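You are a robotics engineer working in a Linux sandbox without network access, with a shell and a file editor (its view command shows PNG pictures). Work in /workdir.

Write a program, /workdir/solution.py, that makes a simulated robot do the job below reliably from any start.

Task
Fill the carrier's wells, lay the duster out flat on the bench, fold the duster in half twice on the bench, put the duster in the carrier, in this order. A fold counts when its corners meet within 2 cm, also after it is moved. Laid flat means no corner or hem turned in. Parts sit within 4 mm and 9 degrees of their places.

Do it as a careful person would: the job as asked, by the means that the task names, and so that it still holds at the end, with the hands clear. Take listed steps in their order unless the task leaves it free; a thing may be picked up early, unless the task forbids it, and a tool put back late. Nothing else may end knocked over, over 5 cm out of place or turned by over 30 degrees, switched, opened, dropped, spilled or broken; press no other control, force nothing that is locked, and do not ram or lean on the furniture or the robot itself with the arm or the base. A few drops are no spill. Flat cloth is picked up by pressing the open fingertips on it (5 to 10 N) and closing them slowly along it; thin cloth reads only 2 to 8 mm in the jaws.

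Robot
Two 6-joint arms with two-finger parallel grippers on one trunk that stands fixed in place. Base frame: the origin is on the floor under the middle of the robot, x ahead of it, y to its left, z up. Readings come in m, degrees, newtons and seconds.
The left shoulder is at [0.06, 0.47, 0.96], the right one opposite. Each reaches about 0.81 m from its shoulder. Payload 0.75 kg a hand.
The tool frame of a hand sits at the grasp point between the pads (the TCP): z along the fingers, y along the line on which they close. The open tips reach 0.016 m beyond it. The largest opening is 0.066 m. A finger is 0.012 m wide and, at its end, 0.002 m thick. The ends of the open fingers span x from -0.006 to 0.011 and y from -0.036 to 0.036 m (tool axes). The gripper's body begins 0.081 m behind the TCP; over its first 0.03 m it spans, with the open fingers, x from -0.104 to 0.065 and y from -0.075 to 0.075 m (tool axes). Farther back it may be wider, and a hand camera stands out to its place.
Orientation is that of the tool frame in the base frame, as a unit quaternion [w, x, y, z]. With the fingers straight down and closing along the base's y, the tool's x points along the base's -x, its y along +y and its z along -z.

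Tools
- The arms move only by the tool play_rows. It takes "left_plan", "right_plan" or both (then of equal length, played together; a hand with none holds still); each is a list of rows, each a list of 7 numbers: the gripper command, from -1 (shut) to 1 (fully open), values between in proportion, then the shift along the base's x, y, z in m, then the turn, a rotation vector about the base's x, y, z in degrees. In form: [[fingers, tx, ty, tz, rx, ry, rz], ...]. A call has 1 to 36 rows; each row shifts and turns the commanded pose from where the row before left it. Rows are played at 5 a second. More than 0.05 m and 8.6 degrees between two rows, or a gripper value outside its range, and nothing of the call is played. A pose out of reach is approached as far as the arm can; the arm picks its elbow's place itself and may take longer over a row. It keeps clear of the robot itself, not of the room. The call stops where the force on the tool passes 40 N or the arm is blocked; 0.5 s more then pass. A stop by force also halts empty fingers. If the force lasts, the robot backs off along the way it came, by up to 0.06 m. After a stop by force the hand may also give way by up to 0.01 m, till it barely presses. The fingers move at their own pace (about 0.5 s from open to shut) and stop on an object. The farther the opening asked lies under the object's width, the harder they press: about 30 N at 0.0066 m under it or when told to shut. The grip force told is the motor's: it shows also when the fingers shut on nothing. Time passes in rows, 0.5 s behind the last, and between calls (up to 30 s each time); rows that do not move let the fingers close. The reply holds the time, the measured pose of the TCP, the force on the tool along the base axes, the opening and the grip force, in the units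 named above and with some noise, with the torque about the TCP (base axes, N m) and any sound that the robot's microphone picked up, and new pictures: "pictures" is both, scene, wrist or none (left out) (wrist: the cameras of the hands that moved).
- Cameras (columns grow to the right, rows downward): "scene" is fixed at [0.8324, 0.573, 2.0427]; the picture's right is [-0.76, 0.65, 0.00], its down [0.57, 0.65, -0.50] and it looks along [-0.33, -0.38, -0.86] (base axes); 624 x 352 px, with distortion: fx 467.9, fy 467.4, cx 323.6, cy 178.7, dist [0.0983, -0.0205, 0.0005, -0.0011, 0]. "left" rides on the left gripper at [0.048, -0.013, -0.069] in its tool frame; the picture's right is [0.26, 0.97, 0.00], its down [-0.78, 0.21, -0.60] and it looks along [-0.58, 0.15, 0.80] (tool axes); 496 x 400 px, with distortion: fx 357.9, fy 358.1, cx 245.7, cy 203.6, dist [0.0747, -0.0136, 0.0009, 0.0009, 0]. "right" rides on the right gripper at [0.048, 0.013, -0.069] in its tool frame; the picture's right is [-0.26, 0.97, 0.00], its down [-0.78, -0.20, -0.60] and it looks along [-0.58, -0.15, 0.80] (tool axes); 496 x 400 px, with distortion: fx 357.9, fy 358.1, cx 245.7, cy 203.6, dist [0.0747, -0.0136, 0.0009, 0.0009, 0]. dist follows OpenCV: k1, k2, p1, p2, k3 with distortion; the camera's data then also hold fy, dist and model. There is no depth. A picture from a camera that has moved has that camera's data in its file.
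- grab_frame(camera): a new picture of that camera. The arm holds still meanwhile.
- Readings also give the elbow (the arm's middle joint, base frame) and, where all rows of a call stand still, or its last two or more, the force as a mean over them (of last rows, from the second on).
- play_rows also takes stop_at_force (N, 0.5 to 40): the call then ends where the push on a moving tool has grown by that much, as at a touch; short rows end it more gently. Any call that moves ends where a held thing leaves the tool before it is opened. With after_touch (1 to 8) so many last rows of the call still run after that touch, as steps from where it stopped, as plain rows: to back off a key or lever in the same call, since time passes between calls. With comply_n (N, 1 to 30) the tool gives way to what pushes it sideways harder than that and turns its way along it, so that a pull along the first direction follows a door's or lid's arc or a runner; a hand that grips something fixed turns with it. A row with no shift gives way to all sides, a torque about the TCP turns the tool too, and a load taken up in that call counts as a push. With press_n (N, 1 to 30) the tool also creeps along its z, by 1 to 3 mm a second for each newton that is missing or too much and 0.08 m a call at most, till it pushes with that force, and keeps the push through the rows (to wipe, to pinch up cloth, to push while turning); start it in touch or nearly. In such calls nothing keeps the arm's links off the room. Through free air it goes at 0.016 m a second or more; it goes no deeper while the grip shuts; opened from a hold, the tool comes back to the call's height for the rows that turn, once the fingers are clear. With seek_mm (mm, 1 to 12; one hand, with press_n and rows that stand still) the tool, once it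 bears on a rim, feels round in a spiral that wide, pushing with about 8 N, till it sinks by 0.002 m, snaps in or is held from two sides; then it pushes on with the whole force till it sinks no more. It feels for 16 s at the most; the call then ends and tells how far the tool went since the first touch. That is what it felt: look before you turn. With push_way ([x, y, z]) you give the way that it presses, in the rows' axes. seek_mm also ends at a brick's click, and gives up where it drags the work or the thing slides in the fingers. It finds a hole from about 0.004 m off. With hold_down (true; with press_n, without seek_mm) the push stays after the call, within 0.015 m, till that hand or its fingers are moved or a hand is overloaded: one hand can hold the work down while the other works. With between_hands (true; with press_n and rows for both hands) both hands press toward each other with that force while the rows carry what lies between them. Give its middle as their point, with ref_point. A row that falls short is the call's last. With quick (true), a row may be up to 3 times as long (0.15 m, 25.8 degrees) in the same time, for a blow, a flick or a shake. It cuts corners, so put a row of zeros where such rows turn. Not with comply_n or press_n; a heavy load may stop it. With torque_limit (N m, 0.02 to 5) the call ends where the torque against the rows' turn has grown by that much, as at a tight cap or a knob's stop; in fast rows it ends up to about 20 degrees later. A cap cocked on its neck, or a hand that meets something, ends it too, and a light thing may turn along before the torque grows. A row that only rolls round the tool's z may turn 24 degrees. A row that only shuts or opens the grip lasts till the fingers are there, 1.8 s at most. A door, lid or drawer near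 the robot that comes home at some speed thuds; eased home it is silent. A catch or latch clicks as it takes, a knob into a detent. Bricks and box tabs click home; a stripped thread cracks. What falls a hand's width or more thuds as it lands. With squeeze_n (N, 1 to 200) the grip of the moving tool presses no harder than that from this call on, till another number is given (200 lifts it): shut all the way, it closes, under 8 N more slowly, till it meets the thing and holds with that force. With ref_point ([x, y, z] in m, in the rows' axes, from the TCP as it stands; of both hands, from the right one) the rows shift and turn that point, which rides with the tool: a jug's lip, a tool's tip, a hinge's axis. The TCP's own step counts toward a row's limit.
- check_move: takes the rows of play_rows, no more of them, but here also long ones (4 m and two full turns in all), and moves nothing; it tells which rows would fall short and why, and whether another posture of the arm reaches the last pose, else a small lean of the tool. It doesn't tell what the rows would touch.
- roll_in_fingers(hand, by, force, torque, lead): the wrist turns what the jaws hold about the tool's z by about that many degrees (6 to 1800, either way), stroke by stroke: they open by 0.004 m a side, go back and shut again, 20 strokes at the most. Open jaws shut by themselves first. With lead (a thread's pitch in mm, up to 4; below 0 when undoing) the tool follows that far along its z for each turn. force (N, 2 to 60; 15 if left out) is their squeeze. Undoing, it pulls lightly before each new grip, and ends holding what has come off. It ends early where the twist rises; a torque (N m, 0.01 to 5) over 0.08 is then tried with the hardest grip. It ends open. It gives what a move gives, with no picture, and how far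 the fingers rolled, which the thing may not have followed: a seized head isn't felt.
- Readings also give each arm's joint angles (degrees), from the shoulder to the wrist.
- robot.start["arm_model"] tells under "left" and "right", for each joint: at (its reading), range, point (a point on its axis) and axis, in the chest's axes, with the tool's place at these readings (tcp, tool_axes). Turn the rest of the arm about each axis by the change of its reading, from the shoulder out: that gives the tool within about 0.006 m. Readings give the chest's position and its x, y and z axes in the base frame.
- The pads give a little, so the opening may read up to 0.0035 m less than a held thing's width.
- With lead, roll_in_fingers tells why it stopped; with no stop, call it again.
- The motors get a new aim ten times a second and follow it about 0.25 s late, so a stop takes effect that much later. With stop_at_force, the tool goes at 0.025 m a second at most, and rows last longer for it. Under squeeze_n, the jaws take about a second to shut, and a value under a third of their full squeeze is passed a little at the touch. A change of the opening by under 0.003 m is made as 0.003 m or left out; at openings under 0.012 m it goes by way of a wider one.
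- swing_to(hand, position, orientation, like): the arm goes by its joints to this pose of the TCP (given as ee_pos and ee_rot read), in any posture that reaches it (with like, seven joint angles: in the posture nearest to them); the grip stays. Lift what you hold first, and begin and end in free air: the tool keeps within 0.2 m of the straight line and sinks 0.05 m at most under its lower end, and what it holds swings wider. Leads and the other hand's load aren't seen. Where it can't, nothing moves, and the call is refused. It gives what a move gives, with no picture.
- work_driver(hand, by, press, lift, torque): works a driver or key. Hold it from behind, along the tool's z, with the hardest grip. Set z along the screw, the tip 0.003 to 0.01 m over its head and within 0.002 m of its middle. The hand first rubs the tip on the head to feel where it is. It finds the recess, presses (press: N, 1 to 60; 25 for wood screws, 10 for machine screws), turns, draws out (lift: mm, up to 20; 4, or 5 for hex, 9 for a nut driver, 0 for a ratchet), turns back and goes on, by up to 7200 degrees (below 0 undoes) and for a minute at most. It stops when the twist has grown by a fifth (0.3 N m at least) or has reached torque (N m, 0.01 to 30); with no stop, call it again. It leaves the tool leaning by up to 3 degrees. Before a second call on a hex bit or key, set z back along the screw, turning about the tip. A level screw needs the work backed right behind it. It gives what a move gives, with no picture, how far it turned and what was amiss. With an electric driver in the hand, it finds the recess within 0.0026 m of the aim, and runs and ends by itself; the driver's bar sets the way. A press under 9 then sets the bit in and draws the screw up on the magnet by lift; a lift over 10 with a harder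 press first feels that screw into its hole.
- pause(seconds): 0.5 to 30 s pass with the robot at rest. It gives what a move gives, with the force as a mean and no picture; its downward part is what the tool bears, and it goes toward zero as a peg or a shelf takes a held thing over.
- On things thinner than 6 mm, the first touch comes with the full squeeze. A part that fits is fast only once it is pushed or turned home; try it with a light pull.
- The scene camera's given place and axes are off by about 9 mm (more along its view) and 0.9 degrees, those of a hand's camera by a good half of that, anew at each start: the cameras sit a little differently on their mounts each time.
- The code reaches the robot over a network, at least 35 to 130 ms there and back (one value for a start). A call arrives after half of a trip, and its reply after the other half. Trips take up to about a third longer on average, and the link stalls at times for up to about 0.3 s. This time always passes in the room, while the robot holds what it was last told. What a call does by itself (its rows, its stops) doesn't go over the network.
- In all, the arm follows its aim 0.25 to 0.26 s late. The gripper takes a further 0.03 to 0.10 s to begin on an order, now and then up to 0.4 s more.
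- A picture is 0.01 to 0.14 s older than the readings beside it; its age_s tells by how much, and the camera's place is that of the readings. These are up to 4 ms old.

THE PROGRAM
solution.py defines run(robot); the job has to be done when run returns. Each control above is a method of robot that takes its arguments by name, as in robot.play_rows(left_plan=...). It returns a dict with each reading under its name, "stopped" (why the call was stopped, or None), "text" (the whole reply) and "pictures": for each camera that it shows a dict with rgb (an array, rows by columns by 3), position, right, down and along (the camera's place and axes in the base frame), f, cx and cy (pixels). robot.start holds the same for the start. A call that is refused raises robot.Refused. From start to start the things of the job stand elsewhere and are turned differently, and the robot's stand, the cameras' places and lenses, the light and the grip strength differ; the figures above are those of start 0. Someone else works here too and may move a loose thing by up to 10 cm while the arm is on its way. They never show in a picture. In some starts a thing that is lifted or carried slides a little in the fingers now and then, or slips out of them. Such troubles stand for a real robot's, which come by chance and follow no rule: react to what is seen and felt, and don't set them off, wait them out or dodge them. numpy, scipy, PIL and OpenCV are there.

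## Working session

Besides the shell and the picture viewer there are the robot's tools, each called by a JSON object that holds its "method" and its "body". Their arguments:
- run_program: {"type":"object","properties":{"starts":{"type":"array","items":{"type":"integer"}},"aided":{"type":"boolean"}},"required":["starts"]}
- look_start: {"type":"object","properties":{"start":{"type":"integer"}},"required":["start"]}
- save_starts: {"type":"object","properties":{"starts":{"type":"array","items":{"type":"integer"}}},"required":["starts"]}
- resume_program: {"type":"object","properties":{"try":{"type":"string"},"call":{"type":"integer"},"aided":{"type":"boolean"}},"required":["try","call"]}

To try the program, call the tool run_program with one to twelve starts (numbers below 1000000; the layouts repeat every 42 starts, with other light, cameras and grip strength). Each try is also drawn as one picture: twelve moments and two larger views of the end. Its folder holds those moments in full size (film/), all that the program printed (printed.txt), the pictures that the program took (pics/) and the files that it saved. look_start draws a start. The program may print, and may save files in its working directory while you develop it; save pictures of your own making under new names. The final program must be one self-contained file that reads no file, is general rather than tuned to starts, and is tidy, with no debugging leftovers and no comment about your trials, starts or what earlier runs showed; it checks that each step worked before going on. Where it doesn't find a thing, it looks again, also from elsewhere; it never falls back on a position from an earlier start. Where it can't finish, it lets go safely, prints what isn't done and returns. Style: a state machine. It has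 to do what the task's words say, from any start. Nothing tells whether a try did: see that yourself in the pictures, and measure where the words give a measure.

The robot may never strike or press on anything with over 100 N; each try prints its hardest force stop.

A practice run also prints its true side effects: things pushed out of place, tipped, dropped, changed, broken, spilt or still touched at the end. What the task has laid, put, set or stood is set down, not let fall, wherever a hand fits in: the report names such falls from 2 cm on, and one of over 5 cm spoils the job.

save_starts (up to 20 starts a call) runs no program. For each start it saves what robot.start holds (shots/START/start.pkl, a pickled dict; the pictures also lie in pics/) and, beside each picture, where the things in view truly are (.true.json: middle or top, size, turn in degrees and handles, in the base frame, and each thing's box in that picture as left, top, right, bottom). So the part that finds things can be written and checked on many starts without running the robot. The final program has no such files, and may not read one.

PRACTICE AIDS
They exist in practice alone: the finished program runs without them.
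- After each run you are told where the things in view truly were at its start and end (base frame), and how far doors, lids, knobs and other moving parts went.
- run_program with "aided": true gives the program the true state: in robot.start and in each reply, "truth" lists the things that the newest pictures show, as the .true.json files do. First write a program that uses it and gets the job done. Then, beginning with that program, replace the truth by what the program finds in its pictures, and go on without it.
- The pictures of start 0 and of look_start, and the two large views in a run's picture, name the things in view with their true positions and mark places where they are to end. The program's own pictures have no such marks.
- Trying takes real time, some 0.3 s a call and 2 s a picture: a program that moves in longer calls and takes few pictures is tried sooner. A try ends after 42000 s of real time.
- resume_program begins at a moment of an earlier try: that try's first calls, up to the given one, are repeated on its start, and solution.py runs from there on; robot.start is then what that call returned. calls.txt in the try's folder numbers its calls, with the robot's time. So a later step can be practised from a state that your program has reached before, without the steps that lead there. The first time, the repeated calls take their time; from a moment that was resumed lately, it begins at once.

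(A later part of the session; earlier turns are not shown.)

View /workdir/dev/v.png

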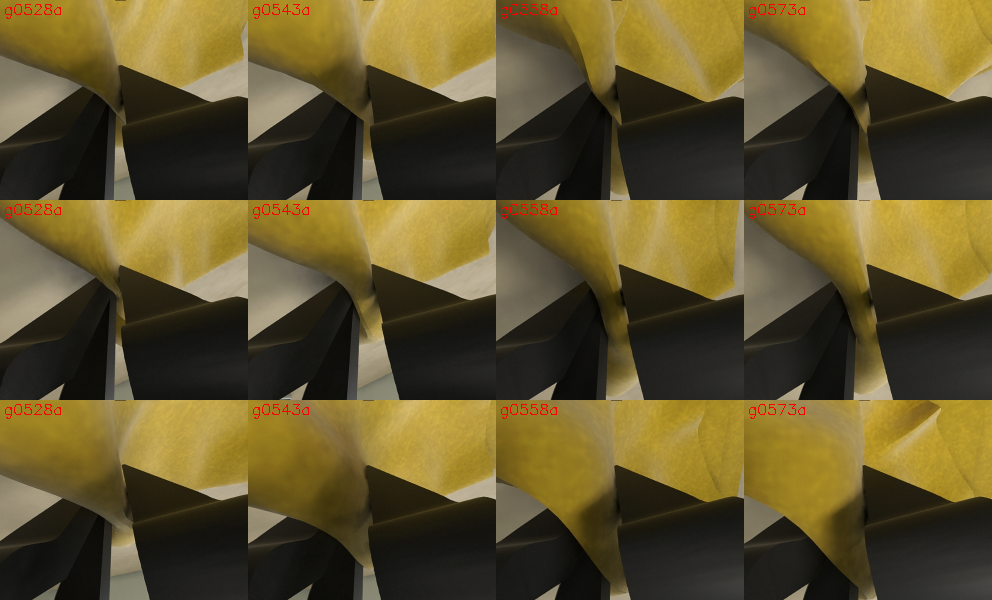

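```bash
cd /workdir/dev; wc -l *.py | tail -40; cat e_cloth.py
```

```text
    11 t15.py
    21 t16.py
    51 t17.py
    17 t18.py
    27 t19.py
    15 t2.py
    10 t20.py
    17 t21.py
    33 t3.py
    14 t30.py
    17 t31.py
    19 t32.py
    30 t33.py
    13 t34.py
    11 t35.py
    28 t36.py
    12 t37.py
    16 t38.py
    49 t4.py
    21 t40.py
    13 t41.py
    12 t42.py
    11 t43.py
    30 t5.py
    32 t6.py
    24 t7.py
    53 t8.py
    41 t9.py
    20 tab.py
    11 vw.py
    66 x_cloth.py
    76 x_cloth_old.py
    92 x_fold.py
    36 x_modes.py
    62 x_pack.py
    11 x_parts.py
    24 x_pinch.py
    16 x_strip.py
     5 x_swing.py
  3777 total
from c_parts import *


# ---------------------------------------------------------------- seeing the duster

SIDE = 0.335        # of the square duster


def yellowness(view):
    """Above zero where the picture shows the duster's colour."""
    red, green, blue = np.moveaxis(blur(view.rgb, 0.7), -1, 0)
    hue = np.minimum(green - 0.62 * red, 1.08 * red - green) / (green + 12)
    strength = (green - blue) / (green + 20)
    pale = view.clear & (strength < 0.27) & (hue > 0) & (green > 90)
    bench = np.percentile(strength[pale], 70) if pale.sum() > 500 else 0.17
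    return np.minimum(strength - bench - 0.13, 2 * hue)


def straight(points):
    """The line on the bench (a x + b y + c = 0) that fits these points."""
    dx, dy, x, y = cv2.fitLine(np.float32(points[:, :2] * 1000), cv2.DIST_HUBER, 3, 1e-2, 1e-3).ravel()
    return np.array([-dy, dx, (dy * x - dx * y) / 1000])


def crossing(first, second):
    x, y, w = np.cross(first, second)
    return np.array([x / (w or 1e-9), y / (w or 1e-9), BENCH])


Tip = collections.namedtuple("Tip", "point inward angle index")


class Outline:
    """The duster from straight above, pieced together from views."""

    def __init__(self, middle, half, step=0.002, height=BENCH + 0.003):
        self.grid, self.height = Grid(middle[:2] - half, middle[:2] + half, step), height
        self.colour = np.full(self.grid.shape, -0.2, np.float32)
        self.creases = np.zeros(self.grid.shape, np.float32)
        self.known = np.zeros(self.grid.shape, bool)
        self.mask = self.known.copy()
        self.field = np.full(self.grid.shape, -1.0)
        self.rim = np.zeros((0, 3))

    def add(self, view):
        colour, seen = self.grid.unwarp(view, yellowness(view), self.height)
        shade = self.grid.unwarp(view, np.log(blur(view.rgb[..., 0], 1.5) + 10), self.height)[0]
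        fresh = seen & ~self.known
        self.colour[fresh], self.known = colour[fresh], self.known | seen
        self.creases[fresh] = np.hypot(*np.gradient(shade, self.grid.step))[fresh]
        patches, count = ndimage.label(ndimage.binary_opening(self.colour > 0))
        if count:
            disc = cv2.getStructuringElement(cv2.MORPH_ELLIPSE, (int(0.018 / self.grid.step) | 1,) * 2)
            largest = np.uint8(patches == np.bincount(patches.ravel())[1:].argmax() + 1)
            self.mask = ndimage.binary_fill_holes(cv2.morphologyEx(largest, cv2.MORPH_CLOSE, disc))
            self.field = ndimage.distance_transform_edt(self.mask) - ndimage.distance_transform_edt(~self.mask)
            contour = max(cv2.findContours(np.uint8(self.mask), cv2.RETR_EXTERNAL, cv2.CHAIN_APPROX_NONE)[0], key=len)
            self.rim = np.c_[self.grid.place(contour[:, 0, ::-1]), np.full(len(contour), BENCH)]
        return self

    @property
    def area(self):
        return self.mask.sum() * self.grid.step ** 2

    @property
    def middle(self):
        return at_height(self.grid.place(np.argwhere(self.mask).mean(0)), BENCH)

    def read(self, raster, points):
        return sample(raster, self.grid.cells(np.atleast_2d(points))[..., ::-1])

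    def depth(self, points):
        """How far inside the outline these points lie."""
        return self.read(self.field, points) * self.grid.step

    def unseen(self):
        """The middle of the longest stretch where the duster runs out of the views, or None."""
        edges, count = ndimage.label(self.mask & ndimage.binary_dilation(~self.known, iterations=2), np.ones((3, 3)))
        if not count:
            return None
        cells = np.argwhere(edges == np.bincount(edges.ravel())[1:].argmax() + 1)
        return at_height(self.grid.place(cells.mean(0)), BENCH)

    def tips(self, reach=0.03):
        """The corners of the outline."""
        if len(self.rim) * self.grid.step < 4 * reach:
            return []
        along = np.r_[0, np.cumsum(length(np.diff(self.rim, axis=0, append=self.rim[:1])))]

        def at(distances):
            return np.stack([np.interp(distances, along[:-1], c, period=along[-1]) for c in self.rim.T], -1)
        back, ahead = unit(at(along[:-1] - reach) - self.rim), unit(at(along[:-1] + reach) - self.rim)
        angles = np.degrees(np.arccos(np.clip((back * ahead).sum(1), -1, 1)))
        inward = unit(back + ahead)
        window = int(1.5 * reach / self.grid.step) | 1
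        hidden = self.read(np.float32(ndimage.binary_dilation(~self.known, iterations=2, border_value=1)), self.rim)
        hidden = ndimage.maximum_filter1d(hidden, window, mode="wrap") > 0
        angles[hidden | (self.depth(self.rim + inward * reach / 3) < 0)] = 180
        angles += np.linspace(0, 1e-3, len(angles))     # breaks ties
        sharpest = ndimage.minimum_filter1d(angles, window, mode="wrap")
        return [Tip(self.rim[i], inward[i], angles[i], i) for i in np.flatnonzero((angles == sharpest) & (angles < 135))]

    def sharpened(self, tip):
        """The tip where its two flanks meet, if they are straight enough for that."""
        offsets = np.arange(0.007, 0.04, self.grid.step) / self.grid.step
        flanks = [self.rim[(tip.index + side * offsets.astype(int)) % len(self.rim)] for side in (1, -1)]
        point = crossing(*map(straight, flanks))
        if not length(point - tip.point) < 0.006:
            return tip
        back, ahead = (unit(flank.mean(0) - point) for flank in flanks)
        return Tip(point, unit(back + ahead), np.degrees(np.arccos(back @ ahead)), tip.index)

    def roughness(self, tip):
        """How creased the cloth looks behind a tip."""
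        points = np.array([tip.point + distance * way(bearing(tip.inward) + angle)
                           for distance in np.arange(0.012, 0.06, 0.003) for angle in range(-40, 41, 5)])
        points = points[self.depth(points) > 0.007]
        return self.read(self.creases, points).mean() if len(points) else np.inf

    def bulge(self, first, second):
        """How far the outline between two tips strays from the straight line."""
        rim = np.roll(self.rim, -first.index, 0) - first.point
        offsets, split = abs(rim @ np.cross(UP, unit(second.point - first.point))), second.index - first.index
        return min(offsets[:split].max(), offsets[split:].max())

    def edge(self, point, inward, span=0.04):
        """Where a line through the point enters the duster, or None."""
        line = point + np.arange(-span, span, 0.0005)[:, None] * inward
        inside = np.flatnonzero(self.depth(line) > 0)
        if not len(inside) or inside[0] < 6 or not self.read(np.float32(self.known), line[inside[0] - 6]) > 0.99:
            return None
        return line[inside[0]]

    def corners(self):
        """Where the four sides, taken as straight, meet: near right, far right, far left, near left."""
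        corners = np.c_[cv2.boxPoints(cv2.minAreaRect(np.float32(self.rim[:, :2]))), np.full(4, BENCH)]
        corners = corners[np.argsort([bearing(corner - corners.mean(0)) for corner in corners])]
        corners = np.roll(corners, -np.argmax(unit(np.roll(corners, -1, 0) - corners)[:, 0]), 0)
        lines = []
        for first, second in zip(corners, np.roll(corners, -1, 0)):
            inward = np.cross(UP, unit(second - first))
            fan = np.linspace(first, second, 30)[4:-4, None] + np.arange(-0.005, 0.1, 0.0005)[:, None] * inward
            lines.append(straight(fan[np.arange(len(fan)), (self.depth(fan) > 0).argmax(1)]))
        return np.array([crossing(lines[i - 1], lines[i]) for i in range(4)])

    def folds(self):
        """0, 1 or 2 where this is the outline of the duster flat, or neatly folded so often; else None."""
        if self.area < SIDE ** 2 / 5:
            return None
        corners = self.corners()
        sides = length(corners - np.roll(corners, -1, 0))
        strays = self.depth(np.linspace(corners, np.roll(corners, -1, 0), 40)[2:-2])
        print('   SHAPE area %.4f sides' % self.area, (sides * 1e3).round(), 'corners', (self.depth(corners) * 1e3).round(), 'strays', (strays.min(0) * 1e3).round(), (strays.max(0) * 1e3).round(), 'at', corners[0, :2])  # DEV
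        if self.depth(corners).min() < -0.012 or abs(strays).max() > 0.011:
            return None
        for folds, shares, most in ((0, (1, 1), 0.012), (1, (0.5, 1), 0.009), (2, (0.5, 0.5), 0.009)):
            excess = sides - SIDE * np.tile(shares, 2)
            if excess.min() > -0.014 and excess.max() < most:
                return folds
        return None


def overhead(arm, point, distance, yaw=0.0):
    """A pose that shows a point from as steeply above as the arm can reach."""
    toward, best = arm.toward(point), None
    for spot, lean in itertools.product((-0.15, -0.3), range(-25, 45, 5)):
        tool = arm.aiming(hand(toward + yaw, lean, toward), point, distance, (0.0, spot))
        steepness = unit(apply(tool, arm.mount[:3, 3]) - point)[2] + 0.1 * spot
        if (best is None or steepness > best[0]) and tool[2, 3] > BENCH + 0.09 and arm.stretch(tool) < 0.95 \
                and arm.reaches(tool):
            best = steepness, tool
    return viewpoint(arm, point, distance) if best is None else best[1]


def survey(rig, arm, expected):
    """Look until the whole outline of the duster has been seen. Returns None if it is not there."""
    outline, aim = Outline(expected, 0.55), expected
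    for sway in (0, 0, 0, 15, -15, 0):
        rig.move({arm: [clear_of_bench(arm), overhead(arm, aim, 0.46, sway)]}, speed=0.3, grips={arm: 1})
        outline.add(rig.look(arm))
        if outline.area < 0.002:
            return None
        edge = outline.unseen()
        if edge is None:
            break
        aim = edge + 0.04 * unit(edge - outline.middle)
    return outline


def close_look(rig, arm, point):
    """The outline round a point, from just above it."""
    rig.move({arm: [clear_of_bench(arm), overhead(arm, point, 0.24)]}, speed=0.25, grips={arm: 1})
    return Outline(point, 0.09, 0.001).add(rig.look(arm))


def find_duster(rig, carrier, expected):
    """The duster's outline: looked for where it is expected, then from the scene camera, then along the bench."""
    park(rig, rig.right)
    outline = None if expected is None else survey(rig, rig.left, expected)
    if outline is None:
        park(rig, rig.left)
        rough = Outline(carrier[:3, 3], 0.9, 0.004).add(rig.look_scene())
        spots = [rough.middle] if rough.area > 0.005 else []
        for spot in spots + list(apply(carrier, [(0.05, 0.4, 0), (0.05, 0.1, 0), (0.3, 0.4, 0), (0.05, 0.65, 0)])):
            outline = outline or survey(rig, rig.left, spot)
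    if outline is None:
        raise Setback("the duster is not found")
    return outline


# ---------------------------------------------------------------- taking hold of the duster

DOWN = [0, 0, -1]
GAPE, WIDE = 0.036, 0.056       # openings for pinching one layer, and several
LIP = 0.008         # between a hem and the fingertip that stands on the bench beside it
MARGIN = 0.008      # between a corner's hold and the hem that it carries
HELD = 0.0008       # least opening of fingers that hold cloth

# Where a hold was taken, the bearings (from the hand's yaw) of the hem that it carries and of the way out of the
# cloth, and how much of that hem's length it takes up.
Hold = collections.namedtuple("Hold", "tool hem outward inset", defaults=(0.0, 90.0, 0.034))


def yaw_of(arm):
    """The hand's yaw, were it stood upright."""
    axis = np.cross(arm.tool[:3, 2], -UP)
    return bearing(turn(unit(axis) * np.arccos(-arm.tool[2, 2])) @ arm.tool[:3, 1]) - 90


def easiest(arm, tools, suits=lambda tool: True):
    """The first pose well within reach, else the least stretched one within reach at all, else None."""
    for tool in sorted(tools, key=lambda tool: max(arm.stretch(tool), 0.93)):
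        if arm.stretch(tool) < 0.965 and suits(tool) and arm.reaches(tool):
            return tool
    return None


def has_room(tool, opening, solids):
    """Whether a hand with its fingertips on the bench keeps clear of the robot's stand and of the solids."""
    return tool[0, 3] > 0.245 and clearance(apply(shifted(tool, UP * 0.01), hand_points(opening)), solids) > 0.002


def aloft(arm, point, yaw, *slant):
    """A pose with the fingertips at a point in the air, leaning as far as the reach needs, or None."""
    axis, most = np.cross(way(arm.toward(point)), UP), 43 + 400 * np.clip(point[2] - BENCH - 0.02, 0, 0.1)
    rotations = [turn(axis * np.radians(lean)) @ hand(yaw, *slant) for lean in (*np.arange(0, most, 2.5), -10, -20, -30)]
    return easiest(arm, [holding(rotation, point) for rotation in rotations if rotation[2, 2] < -np.cos(np.radians(most))])


def clear_of_bench(arm, height=0.12):
    raised = aloft(arm, at_height(arm.tip, BENCH + height), yaw_of(arm)) if arm.tip[2] < BENCH + height else arm.tool
    return backed(arm.tool, height) if raised is None else raised


def hand_solid(tool):
    """The gripper's body as an obstacle for the other hand."""
    return tool @ pose(position=(-0.02, 0, -0.25)), np.array([0.085, 0.075, 0.11]), 0.015


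def over_hem(arm, point, inward, solids, freedom=30, opening=GAPE):
    """A pose with one fingertip on the cloth and the other on the bench beside the hem, or None."""
    toward, tools = arm.toward(point), []
    for change, lean in itertools.product(sorted(range(-freedom, freedom + 1, 10), key=abs), (*range(0, 46, 5), -15)):
        closing = way(bearing(inward) + change)
        rotation = turn(np.cross(closing, UP) * np.radians(TILT)) @ hand(toward + wrap(bearing(closing) + 90 - toward, 180), lean)
        tools.append(holding(rotation, point + (opening / 2 - LIP) * closing))
    return easiest(arm, tools, lambda tool: has_room(tool, opening, solids) and arm.reaches(shifted(tool, 0.4 * opening * inward)))


TILT = 3.2


def over_corner(arm, tip, other, solids):
    """A pose for pinching a tip, its way into the cloth, and the way of the hem that runs toward another point.

    The fingers close along that hem if the arm can reach so, else across it."""
    side = np.sign(np.cross(tip.inward, other - tip.point)[2]) or 1.0
    along = way(bearing(tip.inward) + side * min(tip.angle, 100) / 2)
    across = side * np.cross(along, UP)
    tool = over_hem(arm, tip.point + MARGIN * across, along, solids, 20)
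    if tool is not None:
        return tool, along, along
    return over_hem(arm, tip.point + 0.018 * along, across, solids), across, along
< truncated lines 325-417 >
...225, 0)), np.array([SIDE, 0, 0]))
    return shifted(frame, frame[:3, :2] @ np.maximum(least - frame[:2, 3], 0))


def choose_tips(rig, outline, carrier, marks, solids):
    """The tips most like the ends of one hem, for the right hand and the left, and which to pull into reach first."""
    def doubt(tip):
        return (abs(tip.angle - 88) / 15 + min(outline.roughness(tip), 40) / 12
                + sum(weight for point, weight in marks if length(tip.point - point) < 0.055))

    def taking(arm, tip, other, *more):
        return over_corner(arm, tip, other.point, solids + list(more))[0]

    tips = [tip for tip in outline.tips() if apply(inverse(carrier), tip.point)[0] > -0.142]
    doubts, choices = [doubt(tip) for tip in tips], []
    for (first, one), (second, two) in itertools.permutations(zip(tips, doubts), 2):
        across = second.point - first.point
        cost = (one + two + 40 * outline.bulge(first, second) + 0.5 * (1 - unit(across)[1])
                + max(3 * (SIDE - length(across)), 40 * (length(across) - SIDE - 0.01)))
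        right = taking(rig.right, first, second)
        if right is not None and across[1] > 0.08 and taking(rig.left, second, first, hand_solid(right)) is not None:
            choices.append((cost, first, second, None))
        elif length(first.point - apply(carrier, HAND_OVER)) > 0.07 and taking(rig.left, first, second) is not None:
            choices.append((cost + 1.0, first, second, first))
        elif right is not None and taking(rig.left, second, first) is not None:
            choices.append((cost + 1.0, first, second, second))
    for c in sorted(choices, key=lambda choice: choice[0])[:3]: print('   CHOICE %.1f: %d %d pull %s' % (c[0], c[1].angle, c[2].angle, c[3] and int(c[3].angle)))  # DEV
    return min(choices, key=lambda choice: choice[0], default=(np.inf, None, None, None))


def pull_corner(rig, holds, tip, other, goal, hem, solids):
    """Pull a tip low over the bench to a goal, and leave its hem pointing along a bearing."""
    arm = rig.left
    take_corner(rig, holds, arm, tip, other, solids)
    points = at_height(goal + 0.3 * (arm.tip - goal), BENCH + 0.03), at_height(goal, BENCH + 0.011)
    carry(rig, {arm: [aloft(arm, point, hem - holds[arm].hem) for point in points]})
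    release(rig, holds)


def fetch(rig, holds, outline, goal, solids):
    """Take the duster by a bunch from its middle, wherever it lies, and trail it out round a goal."""
    spots = outline.grid.points(BENCH)[::5, ::5][outline.mask[::5, ::5]]
    for spot, arm in itertools.product(spots[np.argsort(-outline.depth(spots))], rig.arms):
        tool = aloft(arm, spot, arm.toward(spot))
        if tool is not None and has_room(tool, OPENING, solids):
            break
    else:
        raise Setback("the duster is out of reach")
    park(rig, rig.other(arm))
    if not pinch(rig, arm, tool, np.zeros(3), opening=OPENING):
        raise Setback("the fingers got no hold of the duster")
    holds[arm] = Hold(arm.tool)
    carry(rig, {arm: [clear_of_bench(arm, 0.25)]})
    trail_out(rig, holds, arm, goal)


def trail_out(rig, holds, arm, goal):
    """Lay the duster that hangs from one hand down round a goal."""
    ahead = way(rig.right.toward(goal))
    points = [goal + distance * ahead + UP * height for distance, height in ((0.03, 0.34), (0.02, 0.16), (-0.08, 0.025))]
    carry(rig, {arm: [aloft(arm, point, yaw_of(arm)) for point in points]})
    release(rig, holds)


def hem_span(holds):
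    """The distance of hands that hold a whole hem between them."""
    return SIDE - sum(hold.inset for hold in holds.values())


def hem_poses(rig, holds, frame, span, legs):
    """Poses of the hands that carry a hem along the frame. A leg is (x, height) or (x, height, lean, toward)."""
    goals, apart = {}, np.clip(400 * (0.26 - span), 0, 35)      # on a short hem the hands lean away from each other
    for arm, y, side in ((rig.right, 0.0, 1), (rig.left, span, -1)):
        ahead, goals[arm] = bearing(frame[:3, 0]), []
        for x, z, lean, toward in ((*leg, apart, 90)[:4] for leg in legs):
            goals[arm].append(aloft(arm, apply(frame, (x, y + holds[rig.right].inset, z)),
                                    ahead + side * 90 - holds[arm].hem, lean, ahead + side * toward))
    return goals


def carry_hem(rig, holds, frame, span, legs, speed=0.2):
    carry(rig, hem_poses(rig, holds, frame, span, legs), speed)


def put_hem(rig, holds, frame, span):
    """Set the held hem down along the frame's y axis, drawn straight, so that its corners fall outward."""
    carry_hem(rig, holds, frame, span, [(MARGIN + 0.02, 0.04, 25, 90)], speed=0.1)
    carry_hem(rig, holds, shifted(frame, -0.006 * frame[:3, 1]), span + 0.012, [(MARGIN, 0.014, 25, 90)], speed=0.06)
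    release(rig, holds)


def tauten(rig, span, most):
    """Draw the left hand away, to a hem's length or until the cloth between the hands is taut. Returns their distance."""
    left, right = rig.left, rig.right
    away, pulls = unit(at_height(left.tip - right.tip, 0)), []
    while span < most - 0.01 and len(pulls) < 20:
        before = length(left.tip - right.tip)
        carry(rig, {left: [shifted(left.tool, away * 0.012)]}, speed=0.08)
        pulls.append((right.force - left.force) @ away / 2)
        span = length(left.tip - right.tip)
        print('   SPAN %.3f gain %.3f pull %.1f' % (span, span - before, pulls[-1]))  # DEV
        if span - before < 0.006 or pulls[-1] - pulls[0] > 2.5:
            return span - 0.008
    return most


def take_hem(rig, holds, first, second, solids):
    """The right hand takes one tip, then the left hand the other."""
    park(rig, rig.left)
    take_corner(rig, holds, rig.right, first, second.point, solids)
    take_corner(rig, holds, rig.left, second, first.point, solids + [hand_solid(rig.right.tool)])


def hang_up(rig, holds, frame):
    """Let the duster hang taut from both hands. Returns their distance."""
    span = min(length(rig.left.tip - rig.right.tip) - 0.003, hem_span(holds))
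    carry(rig, {arm: [backed(arm.tool, 0.08)] for arm in holds})
    carry_hem(rig, holds, frame, span, [(0.07, 0.38)])
    return tauten(rig, span, hem_span(holds))


def draw_over_edge(rig, holds, frame, span, carrier):
    """Lower the hanging duster before the bench and draw it over the edge, till its lower hem lies at the frame's origin."""
    before = apply(inverse(frame) @ carrier, [(-0.185, 0.25, 0), (-0.185, 0.55, 0)])[:, 0].min()
    carry_hem(rig, holds, frame, span, [(before, 0.38), (before, 0.3)])
    carry_hem(rig, holds, frame, span, [(-0.02, 0.28), (0.09, 0.23), (0.17, 0.175)], speed=0.15)
    carry_hem(rig, holds, frame, span, [(0.2, 0.16)], speed=0.06)


def lay_away(rig, holds, frame, span, solids):
    """Lower the held hem as far away as the right hand reaches, and let go."""
    ends = itertools.product(np.arange(0.32, 0.15, -0.01), np.arange(0.015, 0.05, 0.01))
    for reach, height in sorted(ends, key=lambda end: end[1] - 0.5 * end[0]):
        last = hem_poses(rig, holds, frame, span, [(reach, height)])[rig.right][0]
        if last is not None and clearance(apply(last, hand_points(GAPE)), solids) > 0.003:
            break
    print('   release at %.3f %.3f' % (reach, height))  # DEV
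    carry_hem(rig, holds, frame, span, [(reach - 0.02, 0.09), (reach, height)], speed=0.15)
    release(rig, holds)


def swing_out(rig, holds, frame, span):
    """Swing the hanging duster out, so that its far hem lands beyond the hands' reach, and draw it straight."""
    for reach in np.arange(0.31, 0.15, -0.01):
        if hem_poses(rig, holds, frame, span, [(reach + 0.005, 0.365)])[rig.right][0] is not None:
            break
    print('   reach %.3f' % reach)  # DEV
    legs = [(reach - short, height) for short, height in
            ((0.27, 0.365), (0.18, 0.365), (0.09, 0.365), (0, 0.365), (0, 0.345), (0.025, 0.245), (0.07, 0.16), (0.09, 0.14))]
    carry_hem(rig, holds, frame, span, legs[:1])
    rig.take(rig.robot.pause(seconds=2.0))
    carry_hem(rig, holds, frame, span, legs[1:], speed=None)
    carry_hem(rig, holds, frame, span, [(0.09, 0.085)], speed=0.12)
    put_hem(rig, holds, frame, span)


# ---------------------------------------------------------------- folding the duster

def lower_hem(rig, arm, expected, inward):
    """How far inward of its expected place the hem that lies on the bench is seen, from the hand above it."""
    outline, along = Outline(expected, 0.09, 0.001).add(rig.look(arm)), np.cross(UP, inward)
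    points = [outline.edge(expected + offset * along, inward) for offset in np.arange(-0.04, 0.041, 0.003)]
    points = np.array([point - expected for point in points if point is not None])
    draw(rig, outline, 'hem', [expected, *(p + expected for p in points[::3])])  # DEV
    if len(points) < 6:
        raise Setback("the duster's lower hem is not seen")
    print('   HEM', arm.side, len(points), np.polyfit(points @ along, points @ inward, 1))  # DEV
    return np.polyfit(points @ along, points @ inward, 1)[1]


def lower_corner(rig, arm, expected, ahead, across):
    """The corner that lies on the bench, seen from the hand above it, or None while the carried cloth hides it."""
    outline = Outline(expected, 0.09, 0.001).add(rig.look(arm))

    def offset(point, inward, half):
        found = [outline.edge(point + s * np.cross(UP, inward), inward, 0.05) for s in np.arange(-half, half, 0.002)]
        found = [(edge - point) @ inward for edge in found if edge is not None]
        return np.median(found) if len(found) > 2 else None

    hem = offset(expected + 0.03 * across, ahead, 0.012)
    flank = None if hem is None else offset(expected + (hem + 0.012) * ahead, across, 0.007)
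    draw(rig, outline, 'hem', [expected] + ([] if flank is None else [expected + hem * ahead + flank * across])); print('   CORNER', arm.side, hem, flank)  # DEV
    return None if flank is None else expected + hem * ahead + flank * across


def fold_square(rig, holds, frame, carrier):
    """Lay the held duster's lower half anew, and bring the held hem back onto the corners that are seen lying there."""
    span, ahead, across = hem_span(holds), frame[:3, 0], frame[:3, 1]
    carry(rig, {arm: [backed(arm.tool, 0.08)] for arm in holds})
    draw_over_edge(rig, holds, frame, span, carrier)
    for legs in ([(0.15, 0.125, 20), (0.065, 0.07, 45)], [(0.04, 0.06, 45)], [(0.015, 0.055, 45)]):
        carry_hem(rig, holds, frame, span, [(*leg, 145) for leg in legs], speed=0.1)
        right = lower_corner(rig, rig.right, apply(frame, (0, 0, 0)), ahead, across)
        left = lower_corner(rig, rig.left, apply(frame, (0, SIDE, 0)), ahead, -across)
        if right is not None and left is not None:
            put_hem(rig, holds, holding(spin(bearing(left - right) - 90), (left + right) / 2, np.array([0, SIDE / 2, 0])), span)
            return
    raise Setback("the duster's lower corners are not seen")


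def take_edge(rig, holds, arm, point, inward, solids):
    """Pinch all layers at an edge of the folded duster and lift them. Returns where the edge lay."""
    point = close_look(rig, arm, point).edge(point, inward)
    if point is None:
        raise Setback("the duster's edge is no longer where it was seen")
    if not pinch(rig, arm, over_hem(arm, point, inward, solids, 20, WIDE), inward, WIDE, FOLLOW):
        raise Setback("the fingers got no hold of the duster")
    holds[arm] = Hold(arm.tool, outward=bearing(-inward) - yaw_of(arm))
    carry_edge(rig, holds, arm, point, inward, [(0.075, 0.068, 0)], speed=0.08)
    view = rig.look(arm)
    pixels = view.pixels([point + inset * inward + offset * np.cross(UP, inward)
                          for inset in (0.008, 0.012, 0.016) for offset in np.arange(-0.06, 0.06, 0.003)])
    cloth = sample(yellowness(view), pixels[view.sees(pixels)]) > 0
    print('   BEHIND', len(cloth), cloth.sum()); snap(rig, arm, 'edge')  # DEV
    if cloth.sum() > 0.4 * len(cloth) + 2:
        raise Setback("the fingers did not get all layers")
    return point


def carry_edge(rig, holds, arm, origin, inward, legs, speed=0.1):
    """Take a held edge along a line. A leg is (distance, height, lean of the fingertips along the line)."""
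    yaw = bearing(-inward) - holds[arm].outward
    carry(rig, {arm: [aloft(arm, origin + distance * inward + UP * height, yaw, lean, bearing(inward))
                      for distance, height, lean in legs]}, speed)


def fold_strip(rig, holds, corners, share, solids):
    """With the left hand, bring the strip's right end onto its left end."""
    arm = rig.left
    right, left = (near + share * (far - near) for near, far in (corners[[0, 1]], corners[[3, 2]]))
    along = unit(left - right)
    whole = length(left - take_edge(rig, holds, arm, right, along, solids))
    carry_edge(rig, holds, arm, left, along, [(0.12 - whole, 0.08, -30), (-0.16, 0.078, -45), (-0.1, 0.064, -35), (-0.072, 0.052, -30)])
    left = left - lower_hem(rig, arm, left, -along) * along
    carry_edge(rig, holds, arm, left, along, [(-0.043 + OVER, 0.018, -30)], speed=0.05)
    stack(rig, 'low'); snap(rig, arm, 'low')  # DEV
    holds[arm] = Hold(arm.tool, outward=holds[arm].outward + 180)
    release(rig, holds)


OVER, FOLLOW = 0.004, 1.0


# ---------------------------------------------------------------- putting the duster away

def draw_closer(rig, holds, crease, inward, carrier, solids):
    """With the left hand, draw the folded duster by its crease to where the right hand can take it."""
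    arm, beside = rig.left, apply(carrier, (0, 0.248, 0))
    goal = np.array([min(beside[0], 0.365), max(beside[1], 0.01), BENCH])
    crease = take_edge(rig, holds, arm, crease, inward, solids)
    carry_edge(rig, holds, arm, crease, inward, [(0.035, 0.035, 10)])
    carry_edge(rig, holds, arm, goal, way(max(bearing(carrier[:3, 1]), 93)), [(0.06, 0.03, 5), (0.048, 0.018, 0)])
    rig.set_grip(arm, GAPE)
    rig.move({arm: [aloft(arm, goal + distance * inward + UP * height, yaw_of(arm), -15, bearing(inward))
                    for distance, height in ((0.036, 0.022), (0.02, 0.045), (0.015, 0.1))]}, speed=0.08)
    holds.clear()


LEGS = [(0.17, 0.062, 15), (0.11, 0.055, 20), (0.07, 0.03, 20), (0.03, 0.018, 15), (-0.03, 0.016, 3)]


def stow_packet(rig, holds, crease, inward, carrier, solids):
    """With the right hand, draw the folded duster by its crease low over the wall, and lay it in the compartment."""
    arm, middle, behind = rig.right, apply(carrier, COMPARTMENT), carrier[:3, 1]
    take_edge(rig, holds, arm, crease, inward, solids)
    stack(rig, 'taken')  # DEV
    carry_edge(rig, holds, arm, middle, behind, LEGS, speed=0.07)
    rig.set_grip(arm, GAPE)
    rig.move({arm: [aloft(arm, middle + distance * behind + UP * height, yaw_of(arm), -15, bearing(behind))
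                    for distance, height in ((-0.045, 0.022), (-0.065, 0.035), (-0.065, 0.13))]}, speed=0.08)
    holds.clear()
    stack(rig, 'STOWED')  # DEV
```

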